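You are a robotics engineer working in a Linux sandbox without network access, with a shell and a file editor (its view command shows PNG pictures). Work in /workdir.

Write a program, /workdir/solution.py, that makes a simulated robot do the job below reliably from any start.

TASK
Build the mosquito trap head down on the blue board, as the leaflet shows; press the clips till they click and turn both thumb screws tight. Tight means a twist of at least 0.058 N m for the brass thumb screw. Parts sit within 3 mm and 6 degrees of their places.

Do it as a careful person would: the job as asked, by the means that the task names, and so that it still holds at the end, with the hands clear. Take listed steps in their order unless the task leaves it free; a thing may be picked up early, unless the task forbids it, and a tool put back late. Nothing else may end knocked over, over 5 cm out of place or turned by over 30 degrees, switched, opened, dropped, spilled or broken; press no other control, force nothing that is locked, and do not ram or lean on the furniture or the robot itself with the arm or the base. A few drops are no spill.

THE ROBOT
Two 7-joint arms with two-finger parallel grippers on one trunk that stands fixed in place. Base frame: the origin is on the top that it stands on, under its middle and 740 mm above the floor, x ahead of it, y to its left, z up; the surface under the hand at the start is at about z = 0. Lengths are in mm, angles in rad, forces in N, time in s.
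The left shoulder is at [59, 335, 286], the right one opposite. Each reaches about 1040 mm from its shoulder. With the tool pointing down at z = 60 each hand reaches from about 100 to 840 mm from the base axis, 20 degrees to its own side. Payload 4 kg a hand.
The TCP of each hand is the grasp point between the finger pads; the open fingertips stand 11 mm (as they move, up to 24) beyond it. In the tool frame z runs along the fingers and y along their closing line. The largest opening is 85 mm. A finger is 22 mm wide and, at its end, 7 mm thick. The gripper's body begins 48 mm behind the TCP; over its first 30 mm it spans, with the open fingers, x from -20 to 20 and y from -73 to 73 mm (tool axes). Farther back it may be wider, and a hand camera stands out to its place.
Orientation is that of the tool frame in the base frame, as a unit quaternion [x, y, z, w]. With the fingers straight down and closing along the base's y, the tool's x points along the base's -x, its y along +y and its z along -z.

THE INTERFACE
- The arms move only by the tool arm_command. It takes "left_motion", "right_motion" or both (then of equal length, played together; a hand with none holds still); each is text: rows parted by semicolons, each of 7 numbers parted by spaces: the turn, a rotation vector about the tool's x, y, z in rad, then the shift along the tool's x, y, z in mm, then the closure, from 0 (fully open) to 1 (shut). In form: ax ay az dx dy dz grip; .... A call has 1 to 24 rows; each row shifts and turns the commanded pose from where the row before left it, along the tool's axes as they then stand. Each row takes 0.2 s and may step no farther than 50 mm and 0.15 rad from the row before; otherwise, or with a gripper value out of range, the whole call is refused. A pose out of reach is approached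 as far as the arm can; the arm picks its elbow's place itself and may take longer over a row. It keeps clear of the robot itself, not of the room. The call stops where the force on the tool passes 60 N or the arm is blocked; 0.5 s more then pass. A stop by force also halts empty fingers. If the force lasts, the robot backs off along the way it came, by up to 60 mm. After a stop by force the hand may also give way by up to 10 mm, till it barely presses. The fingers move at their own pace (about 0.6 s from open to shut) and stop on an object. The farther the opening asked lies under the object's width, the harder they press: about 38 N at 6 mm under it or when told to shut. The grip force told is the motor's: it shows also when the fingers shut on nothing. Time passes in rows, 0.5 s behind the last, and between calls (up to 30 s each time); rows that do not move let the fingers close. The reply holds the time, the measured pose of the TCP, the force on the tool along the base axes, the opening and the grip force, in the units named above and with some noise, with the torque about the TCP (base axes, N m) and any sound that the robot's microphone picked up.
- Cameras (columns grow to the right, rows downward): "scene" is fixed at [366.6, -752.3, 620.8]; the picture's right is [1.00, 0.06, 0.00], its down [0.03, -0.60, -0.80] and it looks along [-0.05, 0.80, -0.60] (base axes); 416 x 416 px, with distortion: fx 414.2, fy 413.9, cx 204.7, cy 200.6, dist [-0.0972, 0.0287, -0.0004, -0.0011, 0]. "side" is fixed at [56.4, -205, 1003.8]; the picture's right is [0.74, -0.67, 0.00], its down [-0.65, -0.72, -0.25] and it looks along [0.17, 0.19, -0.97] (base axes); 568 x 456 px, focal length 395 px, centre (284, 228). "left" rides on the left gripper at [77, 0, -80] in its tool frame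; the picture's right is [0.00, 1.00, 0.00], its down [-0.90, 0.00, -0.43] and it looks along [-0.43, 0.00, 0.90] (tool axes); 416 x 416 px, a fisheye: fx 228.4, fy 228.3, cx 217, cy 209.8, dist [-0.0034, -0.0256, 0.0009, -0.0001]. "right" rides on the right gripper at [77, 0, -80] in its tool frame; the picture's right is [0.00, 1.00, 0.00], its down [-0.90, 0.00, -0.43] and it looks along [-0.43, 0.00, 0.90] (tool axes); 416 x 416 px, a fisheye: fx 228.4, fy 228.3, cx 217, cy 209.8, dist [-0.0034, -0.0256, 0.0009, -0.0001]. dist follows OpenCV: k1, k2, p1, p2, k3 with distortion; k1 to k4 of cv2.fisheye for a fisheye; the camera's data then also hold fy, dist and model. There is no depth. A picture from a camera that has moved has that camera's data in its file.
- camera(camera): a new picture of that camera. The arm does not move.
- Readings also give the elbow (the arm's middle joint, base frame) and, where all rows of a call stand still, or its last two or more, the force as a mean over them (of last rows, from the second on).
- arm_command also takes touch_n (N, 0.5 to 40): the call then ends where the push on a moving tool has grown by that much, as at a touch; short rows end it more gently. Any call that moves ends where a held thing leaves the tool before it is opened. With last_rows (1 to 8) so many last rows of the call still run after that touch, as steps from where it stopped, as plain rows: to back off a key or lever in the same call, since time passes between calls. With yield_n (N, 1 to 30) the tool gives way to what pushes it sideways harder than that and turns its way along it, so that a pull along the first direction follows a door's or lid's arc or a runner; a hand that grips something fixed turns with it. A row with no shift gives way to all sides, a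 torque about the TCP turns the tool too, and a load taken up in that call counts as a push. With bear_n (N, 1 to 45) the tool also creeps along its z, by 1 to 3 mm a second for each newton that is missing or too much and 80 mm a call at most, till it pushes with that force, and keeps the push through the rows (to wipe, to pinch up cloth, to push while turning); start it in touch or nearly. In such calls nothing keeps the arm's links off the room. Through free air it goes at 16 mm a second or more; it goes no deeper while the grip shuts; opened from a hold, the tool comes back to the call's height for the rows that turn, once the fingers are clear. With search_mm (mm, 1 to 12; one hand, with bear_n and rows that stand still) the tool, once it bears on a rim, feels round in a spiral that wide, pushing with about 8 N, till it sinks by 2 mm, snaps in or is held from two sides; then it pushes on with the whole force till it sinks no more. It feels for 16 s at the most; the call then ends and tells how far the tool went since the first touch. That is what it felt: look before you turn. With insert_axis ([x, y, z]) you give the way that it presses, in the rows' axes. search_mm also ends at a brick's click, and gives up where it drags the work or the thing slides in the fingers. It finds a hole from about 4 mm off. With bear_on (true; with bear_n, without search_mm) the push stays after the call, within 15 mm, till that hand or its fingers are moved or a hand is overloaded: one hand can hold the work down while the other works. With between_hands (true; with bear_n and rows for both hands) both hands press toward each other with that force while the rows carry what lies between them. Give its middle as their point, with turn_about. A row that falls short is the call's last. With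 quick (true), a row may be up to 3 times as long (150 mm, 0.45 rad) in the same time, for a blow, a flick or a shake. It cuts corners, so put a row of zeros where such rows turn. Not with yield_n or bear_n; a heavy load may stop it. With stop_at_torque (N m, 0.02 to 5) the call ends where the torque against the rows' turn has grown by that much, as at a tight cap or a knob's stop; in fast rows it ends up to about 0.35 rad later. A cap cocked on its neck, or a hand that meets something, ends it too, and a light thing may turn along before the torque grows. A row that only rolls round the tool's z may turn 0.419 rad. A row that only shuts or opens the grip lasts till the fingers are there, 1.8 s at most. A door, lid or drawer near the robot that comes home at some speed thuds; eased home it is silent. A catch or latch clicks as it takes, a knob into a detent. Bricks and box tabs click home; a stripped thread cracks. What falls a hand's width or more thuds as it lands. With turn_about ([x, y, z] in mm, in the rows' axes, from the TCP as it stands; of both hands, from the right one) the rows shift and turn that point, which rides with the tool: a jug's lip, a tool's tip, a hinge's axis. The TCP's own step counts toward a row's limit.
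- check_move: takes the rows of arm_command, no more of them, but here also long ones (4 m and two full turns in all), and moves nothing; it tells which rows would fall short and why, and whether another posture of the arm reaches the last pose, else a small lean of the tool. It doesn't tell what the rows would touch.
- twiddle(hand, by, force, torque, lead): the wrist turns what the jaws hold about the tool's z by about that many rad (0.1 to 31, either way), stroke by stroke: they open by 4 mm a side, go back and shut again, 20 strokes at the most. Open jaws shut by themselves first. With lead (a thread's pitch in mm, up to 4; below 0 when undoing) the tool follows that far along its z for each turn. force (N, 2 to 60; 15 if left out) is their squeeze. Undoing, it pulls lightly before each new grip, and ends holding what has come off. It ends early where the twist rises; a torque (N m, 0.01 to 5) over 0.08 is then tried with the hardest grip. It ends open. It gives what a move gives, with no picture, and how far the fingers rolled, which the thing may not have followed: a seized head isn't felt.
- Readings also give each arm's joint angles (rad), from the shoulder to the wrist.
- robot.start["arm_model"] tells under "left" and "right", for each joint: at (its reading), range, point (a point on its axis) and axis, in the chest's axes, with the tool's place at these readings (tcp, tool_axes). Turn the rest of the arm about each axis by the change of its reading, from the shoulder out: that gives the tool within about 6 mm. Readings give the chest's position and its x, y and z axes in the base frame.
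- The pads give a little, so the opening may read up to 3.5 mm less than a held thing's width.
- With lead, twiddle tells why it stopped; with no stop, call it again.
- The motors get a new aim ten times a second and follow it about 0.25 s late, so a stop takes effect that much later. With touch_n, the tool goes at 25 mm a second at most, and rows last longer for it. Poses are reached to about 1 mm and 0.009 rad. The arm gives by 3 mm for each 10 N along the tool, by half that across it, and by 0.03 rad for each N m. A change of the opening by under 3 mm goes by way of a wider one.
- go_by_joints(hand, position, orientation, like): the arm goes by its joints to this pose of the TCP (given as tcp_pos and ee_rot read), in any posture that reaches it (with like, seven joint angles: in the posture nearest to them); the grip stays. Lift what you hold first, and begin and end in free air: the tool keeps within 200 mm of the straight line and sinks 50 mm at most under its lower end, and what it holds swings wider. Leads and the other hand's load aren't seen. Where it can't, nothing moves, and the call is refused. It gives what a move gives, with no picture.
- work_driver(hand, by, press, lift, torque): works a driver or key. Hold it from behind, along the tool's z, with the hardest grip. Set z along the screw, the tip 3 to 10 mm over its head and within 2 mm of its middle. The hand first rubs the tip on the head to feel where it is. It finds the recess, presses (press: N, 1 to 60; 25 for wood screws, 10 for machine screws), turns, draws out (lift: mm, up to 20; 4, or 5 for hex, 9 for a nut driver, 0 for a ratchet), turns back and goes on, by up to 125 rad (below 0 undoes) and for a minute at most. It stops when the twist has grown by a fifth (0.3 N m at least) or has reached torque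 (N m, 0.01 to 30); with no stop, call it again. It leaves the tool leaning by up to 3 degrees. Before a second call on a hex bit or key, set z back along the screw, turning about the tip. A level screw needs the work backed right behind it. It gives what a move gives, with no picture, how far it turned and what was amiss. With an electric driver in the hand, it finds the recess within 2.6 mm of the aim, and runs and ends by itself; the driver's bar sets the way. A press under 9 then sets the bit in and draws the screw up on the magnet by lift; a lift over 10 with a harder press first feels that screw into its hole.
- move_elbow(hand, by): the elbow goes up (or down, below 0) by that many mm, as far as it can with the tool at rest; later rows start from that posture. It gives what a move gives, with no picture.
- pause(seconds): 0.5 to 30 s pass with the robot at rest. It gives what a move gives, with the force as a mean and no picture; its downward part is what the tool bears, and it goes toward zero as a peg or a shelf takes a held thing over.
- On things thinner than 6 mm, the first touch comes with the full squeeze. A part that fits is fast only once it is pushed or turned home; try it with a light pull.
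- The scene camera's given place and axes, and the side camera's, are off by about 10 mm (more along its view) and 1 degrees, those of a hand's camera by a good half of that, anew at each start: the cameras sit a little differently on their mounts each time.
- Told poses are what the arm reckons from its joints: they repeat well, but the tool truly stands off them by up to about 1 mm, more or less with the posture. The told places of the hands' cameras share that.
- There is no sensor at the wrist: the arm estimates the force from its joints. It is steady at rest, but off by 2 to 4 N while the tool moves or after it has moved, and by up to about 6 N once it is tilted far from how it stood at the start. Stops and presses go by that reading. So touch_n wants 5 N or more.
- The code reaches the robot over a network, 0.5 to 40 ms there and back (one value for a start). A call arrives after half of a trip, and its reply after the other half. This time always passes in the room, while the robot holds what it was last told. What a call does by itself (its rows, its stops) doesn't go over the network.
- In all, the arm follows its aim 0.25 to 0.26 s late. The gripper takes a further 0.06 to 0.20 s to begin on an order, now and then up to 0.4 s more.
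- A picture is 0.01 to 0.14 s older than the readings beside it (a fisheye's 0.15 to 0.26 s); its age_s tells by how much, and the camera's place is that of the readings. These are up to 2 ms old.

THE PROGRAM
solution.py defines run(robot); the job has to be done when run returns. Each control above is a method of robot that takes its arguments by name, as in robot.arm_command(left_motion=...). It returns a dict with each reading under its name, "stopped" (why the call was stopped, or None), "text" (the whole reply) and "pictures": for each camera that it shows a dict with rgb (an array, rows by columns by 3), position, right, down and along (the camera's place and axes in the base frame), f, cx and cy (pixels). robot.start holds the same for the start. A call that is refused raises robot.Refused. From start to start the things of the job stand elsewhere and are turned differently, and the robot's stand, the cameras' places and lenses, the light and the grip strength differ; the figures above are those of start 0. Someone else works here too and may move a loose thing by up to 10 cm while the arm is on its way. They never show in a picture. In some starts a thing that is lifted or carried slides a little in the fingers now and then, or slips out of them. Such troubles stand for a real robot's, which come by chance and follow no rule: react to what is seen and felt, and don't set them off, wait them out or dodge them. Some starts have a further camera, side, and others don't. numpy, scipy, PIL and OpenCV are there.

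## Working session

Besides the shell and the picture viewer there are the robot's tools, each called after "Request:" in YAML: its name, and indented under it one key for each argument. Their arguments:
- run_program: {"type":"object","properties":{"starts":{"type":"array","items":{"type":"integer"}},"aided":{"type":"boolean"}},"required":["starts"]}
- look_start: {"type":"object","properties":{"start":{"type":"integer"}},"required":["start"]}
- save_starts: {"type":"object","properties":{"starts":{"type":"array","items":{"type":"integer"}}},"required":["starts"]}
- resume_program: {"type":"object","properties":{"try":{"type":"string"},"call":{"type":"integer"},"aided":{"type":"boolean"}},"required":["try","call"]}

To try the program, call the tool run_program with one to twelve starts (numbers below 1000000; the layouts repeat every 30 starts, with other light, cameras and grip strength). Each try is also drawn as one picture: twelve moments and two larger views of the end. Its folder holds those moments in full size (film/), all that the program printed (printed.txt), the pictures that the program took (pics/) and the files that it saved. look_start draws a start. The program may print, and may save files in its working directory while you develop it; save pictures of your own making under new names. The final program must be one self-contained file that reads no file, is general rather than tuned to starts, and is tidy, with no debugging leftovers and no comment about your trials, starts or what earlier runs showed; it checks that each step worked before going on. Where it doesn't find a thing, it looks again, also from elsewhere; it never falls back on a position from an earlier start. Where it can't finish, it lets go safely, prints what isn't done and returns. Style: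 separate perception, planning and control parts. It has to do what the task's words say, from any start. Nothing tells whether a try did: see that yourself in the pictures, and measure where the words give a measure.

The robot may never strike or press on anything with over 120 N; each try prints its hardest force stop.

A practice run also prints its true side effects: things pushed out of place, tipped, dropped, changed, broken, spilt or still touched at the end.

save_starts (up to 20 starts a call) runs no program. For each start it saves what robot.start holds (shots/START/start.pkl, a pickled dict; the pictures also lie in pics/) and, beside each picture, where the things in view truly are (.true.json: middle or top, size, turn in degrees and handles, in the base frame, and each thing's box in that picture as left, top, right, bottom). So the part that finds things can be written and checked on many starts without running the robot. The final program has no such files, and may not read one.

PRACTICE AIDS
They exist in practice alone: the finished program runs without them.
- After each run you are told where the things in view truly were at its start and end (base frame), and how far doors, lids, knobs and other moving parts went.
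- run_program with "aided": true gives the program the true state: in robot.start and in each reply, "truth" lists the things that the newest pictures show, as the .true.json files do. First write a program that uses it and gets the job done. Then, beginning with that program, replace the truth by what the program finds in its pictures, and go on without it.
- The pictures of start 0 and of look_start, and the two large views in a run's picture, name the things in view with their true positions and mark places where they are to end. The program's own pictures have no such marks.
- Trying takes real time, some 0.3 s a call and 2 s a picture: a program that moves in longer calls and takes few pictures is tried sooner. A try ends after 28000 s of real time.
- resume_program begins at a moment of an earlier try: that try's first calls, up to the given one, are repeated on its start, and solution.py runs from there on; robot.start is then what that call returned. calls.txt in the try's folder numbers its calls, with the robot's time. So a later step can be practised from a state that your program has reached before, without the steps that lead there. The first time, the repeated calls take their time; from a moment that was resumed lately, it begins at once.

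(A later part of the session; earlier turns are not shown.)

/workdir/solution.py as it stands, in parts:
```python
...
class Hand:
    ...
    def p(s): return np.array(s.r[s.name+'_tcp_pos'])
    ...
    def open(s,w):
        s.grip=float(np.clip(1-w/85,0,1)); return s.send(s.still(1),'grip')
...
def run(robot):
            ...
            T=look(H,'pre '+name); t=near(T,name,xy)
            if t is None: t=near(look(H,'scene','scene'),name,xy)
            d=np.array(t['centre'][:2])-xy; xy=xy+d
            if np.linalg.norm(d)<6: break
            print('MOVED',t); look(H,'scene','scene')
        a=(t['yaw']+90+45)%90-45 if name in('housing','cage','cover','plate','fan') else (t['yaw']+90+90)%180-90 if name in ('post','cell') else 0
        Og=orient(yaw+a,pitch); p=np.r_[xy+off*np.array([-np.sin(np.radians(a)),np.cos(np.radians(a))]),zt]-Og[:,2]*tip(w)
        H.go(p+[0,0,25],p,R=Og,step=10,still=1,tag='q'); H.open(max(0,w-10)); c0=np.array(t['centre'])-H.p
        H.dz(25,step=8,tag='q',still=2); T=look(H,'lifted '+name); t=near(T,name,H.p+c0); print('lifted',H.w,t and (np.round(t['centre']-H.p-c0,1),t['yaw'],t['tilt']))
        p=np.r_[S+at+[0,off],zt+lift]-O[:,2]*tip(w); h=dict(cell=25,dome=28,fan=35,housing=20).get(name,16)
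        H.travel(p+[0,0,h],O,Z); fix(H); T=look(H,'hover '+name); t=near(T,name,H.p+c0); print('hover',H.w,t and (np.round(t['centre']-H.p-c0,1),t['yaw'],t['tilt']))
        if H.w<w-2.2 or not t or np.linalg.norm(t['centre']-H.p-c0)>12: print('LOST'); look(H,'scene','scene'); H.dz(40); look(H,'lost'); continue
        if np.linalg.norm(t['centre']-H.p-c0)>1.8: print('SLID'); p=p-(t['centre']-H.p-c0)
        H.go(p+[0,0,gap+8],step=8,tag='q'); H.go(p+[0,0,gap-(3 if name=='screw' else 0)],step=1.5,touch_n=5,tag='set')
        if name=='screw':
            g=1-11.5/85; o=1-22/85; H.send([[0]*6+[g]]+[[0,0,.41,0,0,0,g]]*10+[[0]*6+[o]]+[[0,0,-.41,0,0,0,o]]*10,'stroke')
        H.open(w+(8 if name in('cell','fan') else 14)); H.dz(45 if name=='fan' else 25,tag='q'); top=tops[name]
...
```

Request:
run_program:
  starts: [1,2,3,4,5,6,7,8]
  aided: true

```text
start 1: the program crashed; ended at 11 s after 7 calls; force stops 0; side effects: none; picture: runs/021_start1/film.png
truly, at the start (base frame, mm): small square fan middle [360.0, 312.0, 20.0], turned -90.0 degrees; funnel cover middle [280.0, -238.0, 42.0], turned -90.0 degrees; lithium cell middle [248.0, 152.0, 21.0], turned -90.0 degrees; round led disc middle [330.0, 169.0, 22.0], turned -90.0 degrees; purple light dome middle [470.0, 42.0, 25.0], turned -90.0 degrees; side post middle [265.0, 232.0, 30.0], turned -90.0 degrees; side post middle [265.0, 277.0, 30.0], turned -90.0 degrees; fan housing middle [445.0, 212.0, 31.0], turned -90.0 degrees; brass thumb screw middle [475.0, -18.0, 31.0], turned -90.0 degrees; brass thumb screw middle [475.0, -68.0, 31.0], turned -90.0 degrees; grey catch cage middle [435.0, -178.0, 41.0], turned -90.0 degrees; studded bottom plate middle [435.0, -321.0, 22.0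], turned -90.0 degrees; rubber foot middle [238.0, -333.0, 19.0], turned -90.0 degrees; rubber foot middle [272.0, -369.0, 19.0], turned -90.0 degrees; rubber foot middle [306.0, -333.0, 19.0], turned -90.0 degrees; rubber foot middle [340.0, -369.0, 19.0], turned -90.0 degrees
truly, at the end (base frame, mm): small square fan middle [360.0, 312.0, 20.0], turned -90.0 degrees; funnel cover middle [280.0, -238.0, 42.0], turned -90.0 degrees; lithium cell middle [248.0, 152.0, 21.0], turned -90.0 degrees; round led disc middle [330.0, 169.0, 22.0], turned -90.0 degrees; purple light dome middle [470.0, 42.0, 25.0], turned -90.0 degrees; side post middle [265.0, 232.0, 30.0], turned -90.0 degrees; side post middle [265.0, 277.0, 30.0], turned -90.0 degrees; fan housing middle [445.0, 212.0, 31.0], turned -90.0 degrees; brass thumb screw middle [475.0, -18.0, 31.0], turned -90.0 degrees; brass thumb screw middle [475.0, -68.0, 31.0], turned -90.0 degrees; grey catch cage middle [435.0, -178.0, 41.0], turned -90.0 degrees; studded bottom plate middle [435.0, -321.0, 22.0], turned -90.0 degrees; rubber foot middle [238.0, -333.0, 19.0], turned -90.0 degrees; rubber foot middle [272.0, -369.0, 19.0], turned -90.0 degrees; rubber foot middle [306.0, -333.0, 19.0], turned -90.0 degrees; rubber foot middle [340.0, -369.0, 19.0], turned -90.0 degrees
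Traceback (most recent call last):
  File "solution.py", line 134, in run
    T=look(H,'pre '+name); t=near(T,name,xy)
  File "solution.py", line 100, in look
    with open('looks.txt','a') as f: f.write(json.dumps(dict(tag=tag,cam=cam or H.name,clock=r['clock'],p=list(map(float,r[H.name+'_tcp_pos'])),q=list(map(float,r[H.name+'_ee_rot'])),w=r[H.name+'_grip_width'],truth=T))+'\n')
                                                                                             ~^^^^^^^^^
KeyError: 'clock'

start 2: the program crashed; ended at 10 s after 7 calls; force stops 0; side effects: none; picture: runs/021_start2/film.png
truly, at the start (base frame, mm): small square fan middle [360.0, 312.0, 20.0], turned -90.0 degrees; funnel cover middle [280.0, -238.0, 42.0], turned -90.0 degrees; lithium cell middle [248.0, 152.0, 21.0], turned -90.0 degrees; round led disc middle [330.0, 169.0, 22.0], turned -90.0 degrees; purple light dome middle [470.0, 42.0, 25.0], turned -90.0 degrees; side post middle [265.0, 232.0, 30.0], turned -90.0 degrees; side post middle [265.0, 277.0, 30.0], turned -90.0 degrees; fan housing middle [445.0, 212.0, 31.0], turned -90.0 degrees; brass thumb screw middle [475.0, -18.0, 31.0], turned -90.0 degrees; brass thumb screw middle [475.0, -68.0, 31.0], turned -90.0 degrees; grey catch cage middle [435.0, -178.0, 41.0], turned -90.0 degrees; studded bottom plate middle [435.0, -321.0, 22.0], turned -90.0 degrees; rubber foot middle [238.0, -333.0, 19.0], turned -90.0 degrees; rubber foot middle [272.0, -369.0, 19.0], turned -90.0 degrees; rubber foot middle [306.0, -333.0, 19.0], turned -90.0 degrees; rubber foot middle [340.0, -369.0, 19.0], turned -90.0 degrees
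truly, at the end (base frame, mm): small square fan middle [360.0, 312.0, 20.0], turned -90.0 degrees; funnel cover middle [280.0, -238.0, 42.0], turned -90.0 degrees; lithium cell middle [248.0, 152.0, 21.0], turned -90.0 degrees; round led disc middle [330.0, 169.0, 22.0], turned -90.0 degrees; purple light dome middle [470.0, 42.0, 25.0], turned -90.0 degrees; side post middle [265.0, 232.0, 30.0], turned -90.0 degrees; side post middle [265.0, 277.0, 30.0], turned -90.0 degrees; fan housing middle [445.0, 212.0, 31.0], turned -90.0 degrees; brass thumb screw middle [475.0, -18.0, 31.0], turned -90.0 degrees; brass thumb screw middle [475.0, -68.0, 31.0], turned -90.0 degrees; grey catch cage middle [435.0, -178.0, 41.0], turned -90.0 degrees; studded bottom plate middle [435.0, -321.0, 22.0], turned -90.0 degrees; rubber foot middle [238.0, -333.0, 19.0], turned -90.0 degrees; rubber foot middle [272.0, -369.0, 19.0], turned -90.0 degrees; rubber foot middle [306.0, -333.0, 19.0], turned -90.0 degrees; rubber foot middle [340.0, -369.0, 19.0], turned -90.0 degrees
Traceback (most recent call last):
  File "solution.py", line 134, in run
    T=look(H,'pre '+name); t=near(T,name,xy)
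  File "solution.py", line 100, in look
    with open('looks.txt','a') as f: f.write(json.dumps(dict(tag=tag,cam=cam or H.name,clock=r['clock'],p=list(map(float,r[H.name+'_tcp_pos'])),q=list(map(float,r[H.name+'_ee_rot'])),w=r[H.name+'_grip_width'],truth=T))+'\n')
                                                                                             ~^^^^^^^^^
KeyError: 'clock'

start 3: the program crashed; ended at 10 s after 7 calls; force stops 0; side effects: none; picture: runs/021_start3/film.png
truly, at the start (base frame, mm): small square fan middle [360.0, 312.0, 20.0], turned -90.0 degrees; funnel cover middle [280.0, -238.0, 42.0], turned -90.0 degrees; lithium cell middle [248.0, 152.0, 21.0], turned -90.0 degrees; round led disc middle [330.0, 169.0, 22.0], turned -90.0 degrees; purple light dome middle [470.0, 42.0, 25.0], turned -90.0 degrees; side post middle [265.0, 232.0, 30.0], turned -90.0 degrees; side post middle [265.0, 277.0, 30.0], turned -90.0 degrees; fan housing middle [445.0, 212.0, 31.0], turned -90.0 degrees; brass thumb screw middle [475.0, -18.0, 31.0], turned -90.0 degrees; brass thumb screw middle [475.0, -68.0, 31.0], turned -90.0 degrees; grey catch cage middle [435.0, -178.0, 41.0], turned -90.0 degrees; studded bottom plate middle [435.0, -321.0, 22.0], turned -90.0 degrees; rubber foot middle [238.0, -333.0, 19.0], turned -90.0 degrees; rubber foot middle [272.0, -369.0, 19.0], turned -90.0 degrees; rubber foot middle [306.0, -333.0, 19.0], turned -90.0 degrees; rubber foot middle [340.0, -369.0, 19.0], turned -90.0 degrees
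truly, at the end (base frame, mm): small square fan middle [360.0, 312.0, 20.0], turned -90.0 degrees; funnel cover middle [280.0, -238.0, 42.0], turned -90.0 degrees; lithium cell middle [248.0, 152.0, 21.0], turned -90.0 degrees; round led disc middle [330.0, 169.0, 22.0], turned -90.0 degrees; purple light dome middle [470.0, 42.0, 25.0], turned -90.0 degrees; side post middle [265.0, 232.0, 30.0], turned -90.0 degrees; side post middle [265.0, 277.0, 30.0], turned -90.0 degrees; fan housing middle [445.0, 212.0, 31.0], turned -90.0 degrees; brass thumb screw middle [475.0, -18.0, 31.0], turned -90.0 degrees; brass thumb screw middle [475.0, -68.0, 31.0], turned -90.0 degrees; grey catch cage middle [435.0, -178.0, 41.0], turned -90.0 degrees; studded bottom plate middle [435.0, -321.0, 22.0], turned -90.0 degrees; rubber foot middle [238.0, -333.0, 19.0], turned -90.0 degrees; rubber foot middle [272.0, -369.0, 19.0], turned -90.0 degrees; rubber foot middle [306.0, -333.0, 19.0], turned -90.0 degrees; rubber foot middle [340.0, -369.0, 19.0], turned -90.0 degrees
Traceback (most recent call last):
  File "solution.py", line 134, in run
    T=look(H,'pre '+name); t=near(T,name,xy)
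  File "solution.py", line 100, in look
    with open('looks.txt','a') as f: f.write(json.dumps(dict(tag=tag,cam=cam or H.name,clock=r['clock'],p=list(map(float,r[H.name+'_tcp_pos'])),q=list(map(float,r[H.name+'_ee_rot'])),w=r[H.name+'_grip_width'],truth=T))+'\n')
                                                                                             ~^^^^^^^^^
KeyError: 'clock'

start 4: the program crashed; ended at 9 s after 7 calls; force stops 0; side effects: none; picture: runs/021_start4/film.png
truly, at the start (base frame, mm): small square fan middle [360.0, 312.0, 20.0], turned -90.0 degrees; funnel cover middle [280.0, -238.0, 42.0], turned -90.0 degrees; lithium cell middle [248.0, 152.0, 21.0], turned -90.0 degrees; round led disc middle [330.0, 169.0, 22.0], turned -90.0 degrees; purple light dome middle [470.0, 42.0, 25.0], turned -90.0 degrees; side post middle [265.0, 232.0, 30.0], turned -90.0 degrees; side post middle [265.0, 277.0, 30.0], turned -90.0 degrees; fan housing middle [445.0, 212.0, 31.0], turned -90.0 degrees; brass thumb screw middle [475.0, -18.0, 31.0], turned -90.0 degrees; brass thumb screw middle [475.0, -68.0, 31.0], turned -90.0 degrees; grey catch cage middle [435.0, -178.0, 41.0], turned -90.0 degrees; studded bottom plate middle [435.0, -321.0, 22.0], turned -90.0 degrees; rubber foot middle [238.0, -333.0, 19.0], turned -90.0 degrees; rubber foot middle [272.0, -369.0, 19.0], turned -90.0 degrees; rubber foot middle [306.0, -333.0, 19.0], turned -90.0 degrees; rubber foot middle [340.0, -369.0, 19.0], turned -90.0 degrees
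truly, at the end (base frame, mm): small square fan middle [360.0, 312.0, 20.0], turned -90.0 degrees; funnel cover middle [280.0, -238.0, 42.0], turned -90.0 degrees; lithium cell middle [248.0, 152.0, 21.0], turned -90.0 degrees; round led disc middle [330.0, 169.0, 22.0], turned -90.0 degrees; purple light dome middle [470.0, 42.0, 25.0], turned -90.0 degrees; side post middle [265.0, 232.0, 30.0], turned -90.0 degrees; side post middle [265.0, 277.0, 30.0], turned -90.0 degrees; fan housing middle [445.0, 212.0, 31.0], turned -90.0 degrees; brass thumb screw middle [475.0, -18.0, 31.0], turned -90.0 degrees; brass thumb screw middle [475.0, -68.0, 31.0], turned -90.0 degrees; grey catch cage middle [435.0, -178.0, 41.0], turned -90.0 degrees; studded bottom plate middle [435.0, -321.0, 22.0], turned -90.0 degrees; rubber foot middle [238.0, -333.0, 19.0], turned -90.0 degrees; rubber foot middle [272.0, -369.0, 19.0], turned -90.0 degrees; rubber foot middle [306.0, -333.0, 19.0], turned -90.0 degrees; rubber foot middle [340.0, -369.0, 19.0], turned -90.0 degrees
Traceback (most recent call last):
  File "solution.py", line 134, in run
    T=look(H,'pre '+name); t=near(T,name,xy)
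  File "solution.py", line 100, in look
    with open('looks.txt','a') as f: f.write(json.dumps(dict(tag=tag,cam=cam or H.name,clock=r['clock'],p=list(map(float,r[H.name+'_tcp_pos'])),q=list(map(float,r[H.name+'_ee_rot'])),w=r[H.name+'_grip_width'],truth=T))+'\n')
                                                                                             ~^^^^^^^^^
KeyError: 'clock'

start 5: the program crashed; ended at 10 s after 7 calls; force stops 0; side effects: none; picture: runs/021_start5/film.png
truly, at the start (base frame, mm): small square fan middle [360.0, 312.0, 20.0], turned -90.0 degrees; funnel cover middle [280.0, -238.0, 42.0], turned -90.0 degrees; lithium cell middle [248.0, 152.0, 21.0], turned -90.0 degrees; round led disc middle [330.0, 169.0, 22.0], turned -90.0 degrees; purple light dome middle [470.0, 42.0, 25.0], turned -90.0 degrees; side post middle [265.0, 232.0, 30.0], turned -90.0 degrees; side post middle [265.0, 277.0, 30.0], turned -90.0 degrees; fan housing middle [445.0, 212.0, 31.0], turned -90.0 degrees; brass thumb screw middle [475.0, -18.0, 31.0], turned -90.0 degrees; brass thumb screw middle [475.0, -68.0, 31.0], turned -90.0 degrees; grey catch cage middle [435.0, -178.0, 41.0], turned -90.0 degrees; studded bottom plate middle [435.0, -321.0, 22.0], turned -90.0 degrees; rubber foot middle [238.0, -333.0, 19.0], turned -90.0 degrees; rubber foot middle [272.0, -369.0, 19.0], turned -90.0 degrees; rubber foot middle [306.0, -333.0, 19.0], turned -90.0 degrees; rubber foot middle [340.0, -369.0, 19.0], turned -90.0 degrees
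truly, at the end (base frame, mm): small square fan middle [360.0, 312.0, 20.0], turned -90.0 degrees; funnel cover middle [280.0, -238.0, 42.0], turned -90.0 degrees; lithium cell middle [248.0, 152.0, 21.0], turned -90.0 degrees; round led disc middle [330.0, 169.0, 22.0], turned -90.0 degrees; purple light dome middle [470.0, 42.0, 25.0], turned -90.0 degrees; side post middle [265.0, 232.0, 30.0], turned -90.0 degrees; side post middle [265.0, 277.0, 30.0], turned -90.0 degrees; fan housing middle [445.0, 212.0, 31.0], turned -90.0 degrees; brass thumb screw middle [475.0, -18.0, 31.0], turned -90.0 degrees; brass thumb screw middle [475.0, -68.0, 31.0], turned -90.0 degrees; grey catch cage middle [435.0, -178.0, 41.0], turned -90.0 degrees; studded bottom plate middle [435.0, -321.0, 22.0], turned -90.0 degrees; rubber foot middle [238.0, -333.0, 19.0], turned -90.0 degrees; rubber foot middle [272.0, -369.0, 19.0], turned -90.0 degrees; rubber foot middle [306.0, -333.0, 19.0], turned -90.0 degrees; rubber foot middle [340.0, -369.0, 19.0], turned -90.0 degrees
Traceback (most recent call last):
  File "solution.py", line 134, in run
    T=look(H,'pre '+name); t=near(T,name,xy)
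  File "solution.py", line 100, in look
    with open('looks.txt','a') as f: f.write(json.dumps(dict(tag=tag,cam=cam or H.name,clock=r['clock'],p=list(map(float,r[H.name+'_tcp_pos'])),q=list(map(float,r[H.name+'_ee_rot'])),w=r[H.name+'_grip_width'],truth=T))+'\n')
                                                                                             ~^^^^^^^^^
KeyError: 'clock'

start 6: the program crashed; ended at 10 s after 7 calls; force stops 0; side effects: none; picture: runs/021_start6/film.png
truly, at the start (base frame, mm): small square fan middle [360.0, 312.0, 20.0], turned -90.0 degrees; funnel cover middle [280.0, -238.0, 42.0], turned -90.0 degrees; lithium cell middle [248.0, 152.0, 21.0], turned -90.0 degrees; round led disc middle [330.0, 169.0, 22.0], turned -90.0 degrees; purple light dome middle [470.0, 42.0, 25.0], turned -90.0 degrees; side post middle [265.0, 232.0, 30.0], turned -90.0 degrees; side post middle [265.0, 277.0, 30.0], turned -90.0 degrees; fan housing middle [445.0, 212.0, 31.0], turned -90.0 degrees; brass thumb screw middle [475.0, -18.0, 31.0], turned -90.0 degrees; brass thumb screw middle [475.0, -68.0, 31.0], turned -90.0 degrees; grey catch cage middle [435.0, -178.0, 41.0], turned -90.0 degrees; studded bottom plate middle [435.0, -321.0, 22.0], turned -90.0 degrees; rubber foot middle [238.0, -333.0, 19.0], turned -90.0 degrees; rubber foot middle [272.0, -369.0, 19.0], turned -90.0 degrees; rubber foot middle [306.0, -333.0, 19.0], turned -90.0 degrees; rubber foot middle [340.0, -369.0, 19.0], turned -90.0 degrees
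truly, at the end (base frame, mm): small square fan middle [360.0, 312.0, 20.0], turned -90.0 degrees; funnel cover middle [280.0, -238.0, 42.0], turned -90.0 degrees; lithium cell middle [248.0, 152.0, 21.0], turned -90.0 degrees; round led disc middle [330.0, 169.0, 22.0], turned -90.0 degrees; purple light dome middle [470.0, 42.0, 25.0], turned -90.0 degrees; side post middle [265.0, 232.0, 30.0], turned -90.0 degrees; side post middle [265.0, 277.0, 30.0], turned -90.0 degrees; fan housing middle [445.0, 212.0, 31.0], turned -90.0 degrees; brass thumb screw middle [475.0, -18.0, 31.0], turned -90.0 degrees; brass thumb screw middle [475.0, -68.0, 31.0], turned -90.0 degrees; grey catch cage middle [435.0, -178.0, 41.0], turned -90.0 degrees; studded bottom plate middle [435.0, -321.0, 22.0], turned -90.0 degrees; rubber foot middle [238.0, -333.0, 19.0], turned -90.0 degrees; rubber foot middle [272.0, -369.0, 19.0], turned -90.0 degrees; rubber foot middle [306.0, -333.0, 19.0], turned -90.0 degrees; rubber foot middle [340.0, -369.0, 19.0], turned -90.0 degrees
Traceback (most recent call last):
  File "solution.py", line 134, in run
    T=look(H,'pre '+name); t=near(T,name,xy)
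  File "solution.py", line 100, in look
    with open('looks.txt','a') as f: f.write(json.dumps(dict(tag=tag,cam=cam or H.name,clock=r['clock'],p=list(map(float,r[H.name+'_tcp_pos'])),q=list(map(float,r[H.name+'_ee_rot'])),w=r[H.name+'_grip_width'],truth=T))+'\n')
                                                                                             ~^^^^^^^^^
KeyError: 'clock'

start 7: the program crashed; ended at 10 s after 7 calls; force stops 0; side effects: none; picture: runs/021_start7/film.png
truly, at the start (base frame, mm): small square fan middle [360.0, 312.0, 20.0], turned -90.0 degrees; funnel cover middle [280.0, -238.0, 42.0], turned -90.0 degrees; lithium cell middle [248.0, 152.0, 21.0], turned -90.0 degrees; round led disc middle [330.0, 169.0, 22.0], turned -90.0 degrees; purple light dome middle [470.0, 42.0, 25.0], turned -90.0 degrees; side post middle [265.0, 232.0, 30.0], turned -90.0 degrees; side post middle [265.0, 277.0, 30.0], turned -90.0 degrees; fan housing middle [445.0, 212.0, 31.0], turned -90.0 degrees; brass thumb screw middle [475.0, -18.0, 31.0], turned -90.0 degrees; brass thumb screw middle [475.0, -68.0, 31.0], turned -90.0 degrees; grey catch cage middle [435.0, -178.0, 41.0], turned -90.0 degrees; studded bottom plate middle [435.0, -321.0, 22.0], turned -90.0 degrees; rubber foot middle [238.0, -333.0, 19.0], turned -90.0 degrees; rubber foot middle [272.0, -369.0, 19.0], turned -90.0 degrees; rubber foot middle [306.0, -333.0, 19.0], turned -90.0 degrees; rubber foot middle [340.0, -369.0, 19.0], turned -90.0 degrees
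truly, at the end (base frame, mm): small square fan middle [360.0, 312.0, 20.0], turned -90.0 degrees; funnel cover middle [280.0, -238.0, 42.0], turned -90.0 degrees; lithium cell middle [248.0, 152.0, 21.0], turned -90.0 degrees; round led disc middle [330.0, 169.0, 22.0], turned -90.0 degrees; purple light dome middle [470.0, 42.0, 25.0], turned -90.0 degrees; side post middle [265.0, 232.0, 30.0], turned -90.0 degrees; side post middle [265.0, 277.0, 30.0], turned -90.0 degrees; fan housing middle [445.0, 212.0, 31.0], turned -90.0 degrees; brass thumb screw middle [475.0, -18.0, 31.0], turned -90.0 degrees; brass thumb screw middle [475.0, -68.0, 31.0], turned -90.0 degrees; grey catch cage middle [435.0, -178.0, 41.0], turned -90.0 degrees; studded bottom plate middle [435.0, -321.0, 22.0], turned -90.0 degrees; rubber foot middle [238.0, -333.0, 19.0], turned -90.0 degrees; rubber foot middle [272.0, -369.0, 19.0], turned -90.0 degrees; rubber foot middle [306.0, -333.0, 19.0], turned -90.0 degrees; rubber foot middle [340.0, -369.0, 19.0], turned -90.0 degrees
Traceback (most recent call last):
  File "solution.py", line 134, in run
    T=look(H,'pre '+name); t=near(T,name,xy)
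  File "solution.py", line 100, in look
    with open('looks.txt','a') as f: f.write(json.dumps(dict(tag=tag,cam=cam or H.name,clock=r['clock'],p=list(map(float,r[H.name+'_tcp_pos'])),q=list(map(float,r[H.name+'_ee_rot'])),w=r[H.name+'_grip_width'],truth=T))+'\n')
                                                                                             ~^^^^^^^^^
KeyError: 'clock'

start 8: the program crashed; ended at 10 s after 7 calls; force stops 0; side effects: none; picture: runs/021_start8/film.png
truly, at the start (base frame, mm): small square fan middle [360.0, 312.0, 20.0], turned -90.0 degrees; funnel cover middle [280.0, -238.0, 42.0], turned -90.0 degrees; lithium cell middle [248.0, 152.0, 21.0], turned -90.0 degrees; round led disc middle [330.0, 169.0, 22.0], turned -90.0 degrees; purple light dome middle [470.0, 42.0, 25.0], turned -90.0 degrees; side post middle [265.0, 232.0, 30.0], turned -90.0 degrees; side post middle [265.0, 277.0, 30.0], turned -90.0 degrees; fan housing middle [445.0, 212.0, 31.0], turned -90.0 degrees; brass thumb screw middle [475.0, -18.0, 31.0], turned -90.0 degrees; brass thumb screw middle [475.0, -68.0, 31.0], turned -90.0 degrees; grey catch cage middle [435.0, -178.0, 41.0], turned -90.0 degrees; studded bottom plate middle [435.0, -321.0, 22.0], turned -90.0 degrees; rubber foot middle [238.0, -333.0, 19.0], turned -90.0 degrees; rubber foot middle [272.0, -369.0, 19.0], turned -90.0 degrees; rubber foot middle [306.0, -333.0, 19.0], turned -90.0 degrees; rubber foot middle [340.0, -369.0, 19.0], turned -90.0 degrees
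truly, at the end (base frame, mm): small square fan middle [360.0, 312.0, 20.0], turned -90.0 degrees; funnel cover middle [280.0, -238.0, 42.0], turned -90.0 degrees; lithium cell middle [248.0, 152.0, 21.0], turned -90.0 degrees; round led disc middle [330.0, 169.0, 22.0], turned -90.0 degrees; purple light dome middle [470.0, 42.0, 25.0], turned -90.0 degrees; side post middle [265.0, 232.0, 30.0], turned -90.0 degrees; side post middle [265.0, 277.0, 30.0], turned -90.0 degrees; fan housing middle [445.0, 212.0, 31.0], turned -90.0 degrees; brass thumb screw middle [475.0, -18.0, 31.0], turned -90.0 degrees; brass thumb screw middle [475.0, -68.0, 31.0], turned -90.0 degrees; grey catch cage middle [435.0, -178.0, 41.0], turned -90.0 degrees; studded bottom plate middle [435.0, -321.0, 22.0], turned -90.0 degrees; rubber foot middle [238.0, -333.0, 19.0], turned -90.0 degrees; rubber foot middle [272.0, -369.0, 19.0], turned -90.0 degrees; rubber foot middle [306.0, -333.0, 19.0], turned -90.0 degrees; rubber foot middle [340.0, -369.0, 19.0], turned -90.0 degrees
Traceback (most recent call last):
  File "solution.py", line 134, in run
    T=look(H,'pre '+name); t=near(T,name,xy)
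  File "solution.py", line 100, in look
    with open('looks.txt','a') as f: f.write(json.dumps(dict(tag=tag,cam=cam or H.name,clock=r['clock'],p=list(map(float,r[H.name+'_tcp_pos'])),q=list(map(float,r[H.name+'_ee_rot'])),w=r[H.name+'_grip_width'],truth=T))+'\n')
                                                                                             ~^^^^^^^^^
KeyError: 'clock'
```

```bash
cd /workdir; for s in 1 2 3 4 5 6 7 8; do echo "--- $s"; cat runs/021_start$s/printed.txt | tail -3; grep -E "MOVED|LOST|SLID|pop|thud|reach|leaves|left the" runs/021_start$s/log.txt | grep -v elbow | cut -c1-260; done
```

```text
--- 1
    with open('looks.txt','a') as f: f.write(json.dumps(dict(tag=tag,cam=cam or H.name,clock=r['clock'],p=list(map(float,r[H.name+'_tcp_pos'])),q=list(map(float,r[H.name+'_ee_rot'])),w=r[H.name+'_grip_width'],truth=T))+'\n')
                                                                                             ~^^^^^^^^^
KeyError: 'clock'
--- 2
    with open('looks.txt','a') as f: f.write(json.dumps(dict(tag=tag,cam=cam or H.name,clock=r['clock'],p=list(map(float,r[H.name+'_tcp_pos'])),q=list(map(float,r[H.name+'_ee_rot'])),w=r[H.name+'_grip_width'],truth=T))+'\n')
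                                                                                             ~^^^^^^^^^
KeyError: 'clock'
--- 3
    with open('looks.txt','a') as f: f.write(json.dumps(dict(tag=tag,cam=cam or H.name,clock=r['clock'],p=list(map(float,r[H.name+'_tcp_pos'])),q=list(map(float,r[H.name+'_ee_rot'])),w=r[H.name+'_grip_width'],truth=T))+'\n')
                                                                                             ~^^^^^^^^^
KeyError: 'clock'
--- 4
    with open('looks.txt','a') as f: f.write(json.dumps(dict(tag=tag,cam=cam or H.name,clock=r['clock'],p=list(map(float,r[H.name+'_tcp_pos'])),q=list(map(float,r[H.name+'_ee_rot'])),w=r[H.name+'_grip_width'],truth=T))+'\n')
                                                                                             ~^^^^^^^^^
KeyError: 'clock'
--- 5
    with open('looks.txt','a') as f: f.write(json.dumps(dict(tag=tag,cam=cam or H.name,clock=r['clock'],p=list(map(float,r[H.name+'_tcp_pos'])),q=list(map(float,r[H.name+'_ee_rot'])),w=r[H.name+'_grip_width'],truth=T))+'\n')
                                                                                             ~^^^^^^^^^
KeyError: 'clock'
--- 6
    with open('looks.txt','a') as f: f.write(json.dumps(dict(tag=tag,cam=cam or H.name,clock=r['clock'],p=list(map(float,r[H.name+'_tcp_pos'])),q=list(map(float,r[H.name+'_ee_rot'])),w=r[H.name+'_grip_width'],truth=T))+'\n')
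                                                                                             ~^^^^^^^^^
KeyError: 'clock'
--- 7
    with open('looks.txt','a') as f: f.write(json.dumps(dict(tag=tag,cam=cam or H.name,clock=r['clock'],p=list(map(float,r[H.name+'_tcp_pos'])),q=list(map(float,r[H.name+'_ee_rot'])),w=r[H.name+'_grip_width'],truth=T))+'\n')
                                                                                             ~^^^^^^^^^
KeyError: 'clock'
--- 8
    with open('looks.txt','a') as f: f.write(json.dumps(dict(tag=tag,cam=cam or H.name,clock=r['clock'],p=list(map(float,r[H.name+'_tcp_pos'])),q=list(map(float,r[H.name+'_ee_rot'])),w=r[H.name+'_grip_width'],truth=T))+'\n')
                                                                                             ~^^^^^^^^^
KeyError: 'clock'
```

```bash
cd /workdir; rm -rf runs/021_start*; python - <<'EOF'
s=open('solution.py').read()
s=s.replace("clock=r['clock'],p=list(map(float,r[H.name+'_tcp_pos'])),q=list(map(float,r[H.name+'_ee_rot'])),w=r[H.name+'_grip_width'],truth=T))","clock=float(H.r['clock']),p=H.p.tolist(),q=list(map(float,H.r[H.name+'_ee_rot'])),w=float(H.w),truth=T),default=lambda a:np.asarray(a).tolist())")
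s=s.replace("np.round(t['centre']-H.p-c0,1)","np.round(np.array(t['centre'])-H.p-c0,1)")
open('solution.py','w').write(s)
EOF
python -m pyflakes solution.py 2>/dev/null; cp solution.py dev/aided1.py
```

```text
(no output)
```

Request:
run_program:
  starts: [1,2,3,4,5,6,7,8]
  aided: true

```text
start 1: the program ran to its end; ended at 408 s after 363 calls; force stops 0; side effects: none; picture: runs/022_start1/film.png
truly, at the start (base frame, mm): small square fan middle [360.0, 312.0, 20.0], turned -90.0 degrees; funnel cover middle [280.0, -238.0, 42.0], turned -90.0 degrees; lithium cell middle [248.0, 152.0, 21.0], turned -90.0 degrees; round led disc middle [330.0, 169.0, 22.0], turned -90.0 degrees; purple light dome middle [470.0, 42.0, 25.0], turned -90.0 degrees; side post middle [265.0, 232.0, 30.0], turned -90.0 degrees; side post middle [265.0, 277.0, 30.0], turned -90.0 degrees; fan housing middle [445.0, 212.0, 31.0], turned -90.0 degrees; brass thumb screw middle [475.0, -18.0, 31.0], turned -90.0 degrees; brass thumb screw middle [475.0, -68.0, 31.0], turned -90.0 degrees; grey catch cage middle [435.0, -178.0, 41.0], turned -90.0 degrees; studded bottom plate middle [435.0, -321.0, 22.0], turned -90.0 degrees; rubber foot middle [238.0, -333.0, 19.0], turned -90.0 degrees; rubber foot middle [272.0, -369.0, 19.0], turned -90.0 degrees; rubber foot middle [306.0, -333.0, 19.0], turned -90.0 degrees; rubber foot middle [340.0, -369.0, 19.0], turned -90.0 degrees
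truly, at the end (base frame, mm): small square fan middle [300.0, -77.0, 89.0], turned -90.0 degrees; funnel cover middle [300.0, -78.0, 125.0], turned -90.0 degrees; lithium cell middle [301.0, -77.0, 26.0], turned -90.0 degrees; round led disc middle [300.0, -77.0, 46.0], turned -90.0 degrees; purple light dome middle [300.0, -77.0, 52.0], turned -90.0 degrees; side post middle [300.0, -123.0, 59.0], turned -90.0 degrees; side post middle [300.0, -31.0, 59.0], turned -90.0 degrees; fan housing middle [300.0, -77.0, 88.0], turned -90.0 degrees; brass thumb screw middle [341.0, -36.0, 121.0], turned 57.0 degrees; brass thumb screw middle [260.0, -118.0, 121.0], turned 39.0 degrees; grey catch cage middle [300.0, -78.0, 139.0], turned -90.0 degrees; studded bottom plate middle [300.0, -78.0, 173.0], turned -88.0 degrees; rubber foot middle [264.0, -116.0, 178.0], turned -61.0 degrees; rubber foot middle [262.0, -42.0, 178.0], turned -87.0 degrees; rubber foot middle [338.0, -114.0, 178.0], turned -83.0 degrees; rubber foot middle [336.0, -40.0, 178.0], turned -92.0 degrees

start 2: the program ran to its end; ended at 404 s after 357 calls; force stops 0; side effects: none; picture: runs/022_start2/film.png
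truly, at the start (base frame, mm): small square fan middle [360.0, 312.0, 20.0], turned -90.0 degrees; funnel cover middle [280.0, -238.0, 42.0], turned -90.0 degrees; lithium cell middle [248.0, 152.0, 21.0], turned -90.0 degrees; round led disc middle [330.0, 169.0, 22.0], turned -90.0 degrees; purple light dome middle [470.0, 42.0, 25.0], turned -90.0 degrees; side post middle [265.0, 232.0, 30.0], turned -90.0 degrees; side post middle [265.0, 277.0, 30.0], turned -90.0 degrees; fan housing middle [445.0, 212.0, 31.0], turned -90.0 degrees; brass thumb screw middle [475.0, -18.0, 31.0], turned -90.0 degrees; brass thumb screw middle [475.0, -68.0, 31.0], turned -90.0 degrees; grey catch cage middle [435.0, -178.0, 41.0], turned -90.0 degrees; studded bottom plate middle [435.0, -321.0, 22.0], turned -90.0 degrees; rubber foot middle [238.0, -333.0, 19.0], turned -90.0 degrees; rubber foot middle [272.0, -369.0, 19.0], turned -90.0 degrees; rubber foot middle [306.0, -333.0, 19.0], turned -90.0 degrees; rubber foot middle [340.0, -369.0, 19.0], turned -90.0 degrees
truly, at the end (base frame, mm): small square fan middle [301.0, -77.0, 89.0], turned -90.0 degrees; funnel cover middle [300.0, -78.0, 125.0], turned -90.0 degrees; lithium cell middle [300.0, -77.0, 26.0], turned -90.0 degrees; round led disc middle [300.0, -77.0, 46.0], turned -90.0 degrees; purple light dome middle [300.0, -77.0, 52.0], turned -90.0 degrees; side post middle [300.0, -123.0, 59.0], turned -90.0 degrees; side post middle [300.0, -31.0, 59.0], turned -90.0 degrees; fan housing middle [300.0, -77.0, 88.0], turned -90.0 degrees; brass thumb screw middle [341.0, -36.0, 121.0], turned 49.0 degrees; brass thumb screw middle [260.0, -119.0, 121.0], turned 40.0 degrees; grey catch cage middle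 [300.0, -78.0, 139.0], turned -90.0 degrees; studded bottom plate middle [300.0, -78.0, 173.0], turned -90.0 degrees; rubber foot middle [263.0, -115.0, 178.0], turned -90.0 degrees; rubber foot middle [263.0, -41.0, 178.0], turned -90.0 degrees; rubber foot middle [337.0, -115.0, 178.0], turned -90.0 degrees; rubber foot middle [337.0, -41.0, 178.0], turned -90.0 degrees

start 3: the program ran to its end; ended at 411 s after 361 calls; force stops 0; side effects: none; picture: runs/022_start3/film.png
truly, at the start (base frame, mm): small square fan middle [360.0, 312.0, 20.0], turned -90.0 degrees; funnel cover middle [280.0, -238.0, 42.0], turned -90.0 degrees; lithium cell middle [248.0, 152.0, 21.0], turned -90.0 degrees; round led disc middle [330.0, 169.0, 22.0], turned -90.0 degrees; purple light dome middle [470.0, 42.0, 25.0], turned -90.0 degrees; side post middle [265.0, 232.0, 30.0], turned -90.0 degrees; side post middle [265.0, 277.0, 30.0], turned -90.0 degrees; fan housing middle [445.0, 212.0, 31.0], turned -90.0 degrees; brass thumb screw middle [475.0, -18.0, 31.0], turned -90.0 degrees; brass thumb screw middle [475.0, -68.0, 31.0], turned -90.0 degrees; grey catch cage middle [435.0, -178.0, 41.0], turned -90.0 degrees; studded bottom plate middle [435.0, -321.0, 22.0], turned -90.0 degrees; rubber foot middle [238.0, -333.0, 19.0], turned -90.0 degrees; rubber foot middle [272.0, -369.0, 19.0], turned -90.0 degrees; rubber foot middle [306.0, -333.0, 19.0], turned -90.0 degrees; rubber foot middle [340.0, -369.0, 19.0], turned -90.0 degrees
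truly, at the end (base frame, mm): small square fan middle [300.0, -78.0, 89.0], turned -90.0 degrees; funnel cover middle [300.0, -78.0, 125.0], turned -89.0 degrees; lithium cell middle [300.0, -78.0, 26.0], turned -89.0 degrees; round led disc middle [300.0, -78.0, 46.0], turned -89.0 degrees; purple light dome middle [300.0, -78.0, 52.0], turned -88.0 degrees; side post middle [301.0, -124.0, 59.0], turned -89.0 degrees; side post middle [300.0, -32.0, 59.0], turned -89.0 degrees; fan housing middle [300.0, -78.0, 88.0], turned -90.0 degrees; brass thumb screw middle [341.0, -36.0, 121.0], turned 40.0 degrees; brass thumb screw middle [259.0, -119.0, 121.0], turned 36.0 degrees; grey catch cage middle [300.0, -78.0, 139.0], turned -90.0 degrees; studded bottom plate middle [300.0, -78.0, 173.0], turned -90.0 degrees; rubber foot middle [263.0, -115.0, 178.0], turned -90.0 degrees; rubber foot middle [263.0, -41.0, 178.0], turned -103.0 degrees; rubber foot middle [337.0, -115.0, 178.0], turned -90.0 degrees; rubber foot middle [337.0, -41.0, 178.0], turned -90.0 degrees

start 4: the program ran to its end; ended at 419 s after 367 calls; force stops 0; side effects: none; picture: runs/022_start4/film.png
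truly, at the start (base frame, mm): small square fan middle [360.0, 312.0, 20.0], turned -90.0 degrees; funnel cover middle [280.0, -238.0, 42.0], turned -90.0 degrees; lithium cell middle [248.0, 152.0, 21.0], turned -90.0 degrees; round led disc middle [330.0, 169.0, 22.0], turned -90.0 degrees; purple light dome middle [470.0, 42.0, 25.0], turned -90.0 degrees; side post middle [265.0, 232.0, 30.0], turned -90.0 degrees; side post middle [265.0, 277.0, 30.0], turned -90.0 degrees; fan housing middle [445.0, 212.0, 31.0], turned -90.0 degrees; brass thumb screw middle [475.0, -18.0, 31.0], turned -90.0 degrees; brass thumb screw middle [475.0, -68.0, 31.0], turned -90.0 degrees; grey catch cage middle [435.0, -178.0, 41.0], turned -90.0 degrees; studded bottom plate middle [435.0, -321.0, 22.0], turned -90.0 degrees; rubber foot middle [238.0, -333.0, 19.0], turned -90.0 degrees; rubber foot middle [272.0, -369.0, 19.0], turned -90.0 degrees; rubber foot middle [306.0, -333.0, 19.0], turned -90.0 degrees; rubber foot middle [340.0, -369.0, 19.0], turned -90.0 degrees
truly, at the end (base frame, mm): small square fan middle [301.0, -77.0, 89.0], turned -91.0 degrees; funnel cover middle [300.0, -78.0, 125.0], turned -90.0 degrees; lithium cell middle [300.0, -78.0, 26.0], turned -90.0 degrees; round led disc middle [300.0, -78.0, 46.0], turned -90.0 degrees; purple light dome middle [300.0, -78.0, 52.0], turned -96.0 degrees; side post middle [300.0, -124.0, 59.0], turned -90.0 degrees; side post middle [301.0, -32.0, 59.0], turned -90.0 degrees; fan housing middle [300.0, -78.0, 88.0], turned -91.0 degrees; brass thumb screw middle [342.0, -38.0, 121.0], turned 49.0 degrees; brass thumb screw middle [259.0, -119.0, 121.0], turned 39.0 degrees; grey catch cage middle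 [300.0, -78.0, 139.0], turned -90.0 degrees; studded bottom plate middle [300.0, -78.0, 173.0], turned -90.0 degrees; rubber foot middle [264.0, -115.0, 178.0], turned -90.0 degrees; rubber foot middle [263.0, -41.0, 178.0], turned -92.0 degrees; rubber foot middle [338.0, -115.0, 178.0], turned -90.0 degrees; rubber foot middle [337.0, -41.0, 178.0], turned -88.0 degrees

start 5: the program ran to its end; ended at 412 s after 375 calls; force stops 0; side effects: none; picture: runs/022_start5/film.png
truly, at the start (base frame, mm): small square fan middle [360.0, 312.0, 20.0], turned -90.0 degrees; funnel cover middle [280.0, -238.0, 42.0], turned -90.0 degrees; lithium cell middle [248.0, 152.0, 21.0], turned -90.0 degrees; round led disc middle [330.0, 169.0, 22.0], turned -90.0 degrees; purple light dome middle [470.0, 42.0, 25.0], turned -90.0 degrees; side post middle [265.0, 232.0, 30.0], turned -90.0 degrees; side post middle [265.0, 277.0, 30.0], turned -90.0 degrees; fan housing middle [445.0, 212.0, 31.0], turned -90.0 degrees; brass thumb screw middle [475.0, -18.0, 31.0], turned -90.0 degrees; brass thumb screw middle [475.0, -68.0, 31.0], turned -90.0 degrees; grey catch cage middle [435.0, -178.0, 41.0], turned -90.0 degrees; studded bottom plate middle [435.0, -321.0, 22.0], turned -90.0 degrees; rubber foot middle [238.0, -333.0, 19.0], turned -90.0 degrees; rubber foot middle [272.0, -369.0, 19.0], turned -90.0 degrees; rubber foot middle [306.0, -333.0, 19.0], turned -90.0 degrees; rubber foot middle [340.0, -369.0, 19.0], turned -90.0 degrees
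truly, at the end (base frame, mm): small square fan middle [301.0, -77.0, 89.0], turned -90.0 degrees; funnel cover middle [284.0, -190.0, 43.0], turned -90.0 degrees; lithium cell middle [301.0, -77.0, 26.0], turned -90.0 degrees; round led disc middle [301.0, -77.0, 46.0], turned -90.0 degrees; purple light dome middle [301.0, -77.0, 52.0], turned -74.0 degrees; side post middle [301.0, -123.0, 59.0], turned -90.0 degrees; fan housing middle [301.0, -77.0, 88.0], turned -90.0 degrees; brass thumb screw middle [341.0, -36.0, 121.0], turned 48.0 degrees; brass thumb screw middle [260.0, -119.0, 121.0], turned 43.0 degrees; grey catch cage middle [301.0, -78.0, 136.0], turned -90.0 degrees; studded bottom plate middle [301.0, -78.0, 170.0], turned -90.0 degrees; rubber foot middle [264.0, -115.0, 175.0], turned -90.0 degrees; rubber foot middle [264.0, -41.0, 175.0], turned -91.0 degrees; rubber foot middle [338.0, -115.0, 175.0], turned -90.0 degrees; rubber foot middle [338.0, -41.0, 175.0], turned -89.0 degrees; lamp head middle [301.0, -77.0, 32.0], turned -90.0 degrees

start 6: the program ran to its end; ended at 413 s after 360 calls; force stops 0; side effects: none; picture: runs/022_start6/film.png
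truly, at the start (base frame, mm): small square fan middle [360.0, 312.0, 20.0], turned -90.0 degrees; funnel cover middle [280.0, -238.0, 42.0], turned -90.0 degrees; lithium cell middle [248.0, 152.0, 21.0], turned -90.0 degrees; round led disc middle [330.0, 169.0, 22.0], turned -90.0 degrees; purple light dome middle [470.0, 42.0, 25.0], turned -90.0 degrees; side post middle [265.0, 232.0, 30.0], turned -90.0 degrees; side post middle [265.0, 277.0, 30.0], turned -90.0 degrees; fan housing middle [445.0, 212.0, 31.0], turned -90.0 degrees; brass thumb screw middle [475.0, -18.0, 31.0], turned -90.0 degrees; brass thumb screw middle [475.0, -68.0, 31.0], turned -90.0 degrees; grey catch cage middle [435.0, -178.0, 41.0], turned -90.0 degrees; studded bottom plate middle [435.0, -321.0, 22.0], turned -90.0 degrees; rubber foot middle [238.0, -333.0, 19.0], turned -90.0 degrees; rubber foot middle [272.0, -369.0, 19.0], turned -90.0 degrees; rubber foot middle [306.0, -333.0, 19.0], turned -90.0 degrees; rubber foot middle [340.0, -369.0, 19.0], turned -90.0 degrees
truly, at the end (base frame, mm): small square fan middle [300.0, -78.0, 89.0], turned -90.0 degrees; funnel cover middle [300.0, -79.0, 125.0], turned -91.0 degrees; lithium cell middle [300.0, -78.0, 26.0], turned -90.0 degrees; round led disc middle [300.0, -78.0, 46.0], turned -90.0 degrees; purple light dome middle [300.0, -78.0, 52.0], turned -90.0 degrees; side post middle [299.0, -124.0, 59.0], turned -90.0 degrees; side post middle [300.0, -32.0, 59.0], turned -90.0 degrees; fan housing middle [300.0, -78.0, 88.0], turned -90.0 degrees; brass thumb screw middle [341.0, -38.0, 122.0], turned 34.0 degrees; brass thumb screw middle [258.0, -119.0, 121.0], turned 38.0 degrees; grey catch cage middle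 [300.0, -79.0, 139.0], turned -91.0 degrees; studded bottom plate middle [300.0, -79.0, 173.0], turned -90.0 degrees; rubber foot middle [263.0, -115.0, 178.0], turned -90.0 degrees; rubber foot middle [263.0, -41.0, 178.0], turned -90.0 degrees; rubber foot middle [337.0, -116.0, 178.0], turned -90.0 degrees; rubber foot middle [337.0, -42.0, 178.0], turned -90.0 degrees

start 7: the program ran to its end; ended at 409 s after 358 calls; force stops 0; side effects: none; picture: runs/022_start7/film.png
truly, at the start (base frame, mm): small square fan middle [360.0, 312.0, 20.0], turned -90.0 degrees; funnel cover middle [280.0, -238.0, 42.0], turned -90.0 degrees; lithium cell middle [248.0, 152.0, 21.0], turned -90.0 degrees; round led disc middle [330.0, 169.0, 22.0], turned -90.0 degrees; purple light dome middle [470.0, 42.0, 25.0], turned -90.0 degrees; side post middle [265.0, 232.0, 30.0], turned -90.0 degrees; side post middle [265.0, 277.0, 30.0], turned -90.0 degrees; fan housing middle [445.0, 212.0, 31.0], turned -90.0 degrees; brass thumb screw middle [475.0, -18.0, 31.0], turned -90.0 degrees; brass thumb screw middle [475.0, -68.0, 31.0], turned -90.0 degrees; grey catch cage middle [435.0, -178.0, 41.0], turned -90.0 degrees; studded bottom plate middle [435.0, -321.0, 22.0], turned -90.0 degrees; rubber foot middle [238.0, -333.0, 19.0], turned -90.0 degrees; rubber foot middle [272.0, -369.0, 19.0], turned -90.0 degrees; rubber foot middle [306.0, -333.0, 19.0], turned -90.0 degrees; rubber foot middle [340.0, -369.0, 19.0], turned -90.0 degrees
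truly, at the end (base frame, mm): small square fan middle [301.0, -77.0, 89.0], turned -90.0 degrees; funnel cover middle [301.0, -78.0, 125.0], turned -90.0 degrees; lithium cell middle [301.0, -77.0, 25.0], turned -90.0 degrees; round led disc middle [300.0, -77.0, 46.0], turned -90.0 degrees; purple light dome middle [300.0, -77.0, 52.0], turned -91.0 degrees; side post middle [300.0, -123.0, 59.0], turned -90.0 degrees; side post middle [301.0, -31.0, 59.0], turned -90.0 degrees; fan housing middle [300.0, -77.0, 88.0], turned -90.0 degrees; brass thumb screw middle [342.0, -36.0, 121.0], turned 53.0 degrees; brass thumb screw middle [259.0, -118.0, 121.0], turned 42.0 degrees; grey catch cage middle [301.0, -78.0, 139.0], turned -91.0 degrees; studded bottom plate middle [301.0, -78.0, 173.0], turned -90.0 degrees; rubber foot middle [264.0, -115.0, 178.0], turned -91.0 degrees; rubber foot middle [264.0, -41.0, 178.0], turned -90.0 degrees; rubber foot middle [338.0, -115.0, 178.0], turned -90.0 degrees; rubber foot middle [338.0, -41.0, 178.0], turned -90.0 degrees

start 8: the program ran to its end; ended at 409 s after 362 calls; force stops 0; side effects: none; picture: runs/022_start8/film.png
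truly, at the start (base frame, mm): small square fan middle [360.0, 312.0, 20.0], turned -90.0 degrees; funnel cover middle [280.0, -238.0, 42.0], turned -90.0 degrees; lithium cell middle [248.0, 152.0, 21.0], turned -90.0 degrees; round led disc middle [330.0, 169.0, 22.0], turned -90.0 degrees; purple light dome middle [470.0, 42.0, 25.0], turned -90.0 degrees; side post middle [265.0, 232.0, 30.0], turned -90.0 degrees; side post middle [265.0, 277.0, 30.0], turned -90.0 degrees; fan housing middle [445.0, 212.0, 31.0], turned -90.0 degrees; brass thumb screw middle [475.0, -18.0, 31.0], turned -90.0 degrees; brass thumb screw middle [475.0, -68.0, 31.0], turned -90.0 degrees; grey catch cage middle [435.0, -178.0, 41.0], turned -90.0 degrees; studded bottom plate middle [435.0, -321.0, 22.0], turned -90.0 degrees; rubber foot middle [238.0, -333.0, 19.0], turned -90.0 degrees; rubber foot middle [272.0, -369.0, 19.0], turned -90.0 degrees; rubber foot middle [306.0, -333.0, 19.0], turned -90.0 degrees; rubber foot middle [340.0, -369.0, 19.0], turned -90.0 degrees
truly, at the end (base frame, mm): small square fan middle [301.0, -78.0, 89.0], turned -90.0 degrees; funnel cover middle [300.0, -78.0, 125.0], turned -90.0 degrees; lithium cell middle [300.0, -78.0, 25.0], turned -90.0 degrees; round led disc middle [300.0, -78.0, 46.0], turned -90.0 degrees; purple light dome middle [300.0, -78.0, 52.0], turned -91.0 degrees; side post middle [300.0, -124.0, 59.0], turned -90.0 degrees; side post middle [301.0, -32.0, 59.0], turned -90.0 degrees; fan housing middle [300.0, -78.0, 88.0], turned -91.0 degrees; brass thumb screw middle [342.0, -37.0, 121.0], turned 53.0 degrees; brass thumb screw middle [259.0, -118.0, 121.0], turned 36.0 degrees; grey catch cage middle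 [300.0, -78.0, 139.0], turned -90.0 degrees; studded bottom plate middle [300.0, -78.0, 173.0], turned -90.0 degrees; rubber foot middle [263.0, -115.0, 178.0], turned -90.0 degrees; rubber foot middle [263.0, -41.0, 178.0], turned -90.0 degrees; rubber foot middle [337.0, -115.0, 178.0], turned -91.0 degrees; rubber foot middle [337.0, -41.0, 178.0], turned -90.0 degrees
```

```bash
cd /workdir; ls runs | tail -8; for s in 1 2 3 4 5 6 7 8; do d=$(ls -d runs/02*_start$s | tail -1); echo "--- $s"; cat $d/printed.txt | tail -1; grep -E "MOVED|LOST|SLID|pop|thud|reach|leaves|left the" $d/log.txt | grep -v "elbow" | cut -c1-200; done
```

```text
022_start1
022_start2
022_start3
022_start4
022_start5
022_start6
022_start7
022_start8
--- 1
--- 2
--- 3
--- 4
MOVED {'name': 'purple light dome', 'centre': [427.0, 66.0, 25.0], 'size': [44.0, 44.0, 26.0], 'yaw': -95.0, 'tilt': 0, 'foot_top_z': [12.0, 38.0]}
MOVED {'name': 'purple light dome', 'centre': [390.0, 88.0, 25.0], 'size': [44.0, 44.0, 26.0], 'yaw': -94.0, 'tilt': 0, 'foot_top_z': [12.0, 38.0]}
--- 5
198.0 r travel [ 295.8 -115.3 192. ] e [ -4.2 -37.3 13.1] [-0.3 0.2 -0.1] F [ 1.1 -0.5 -0.9] w 20.3 0.1 el -322 ['stopped in row 7 (right hand): the held thing left the tool; the commanded pose is now
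LOST
--- 6
--- 7
--- 8
```

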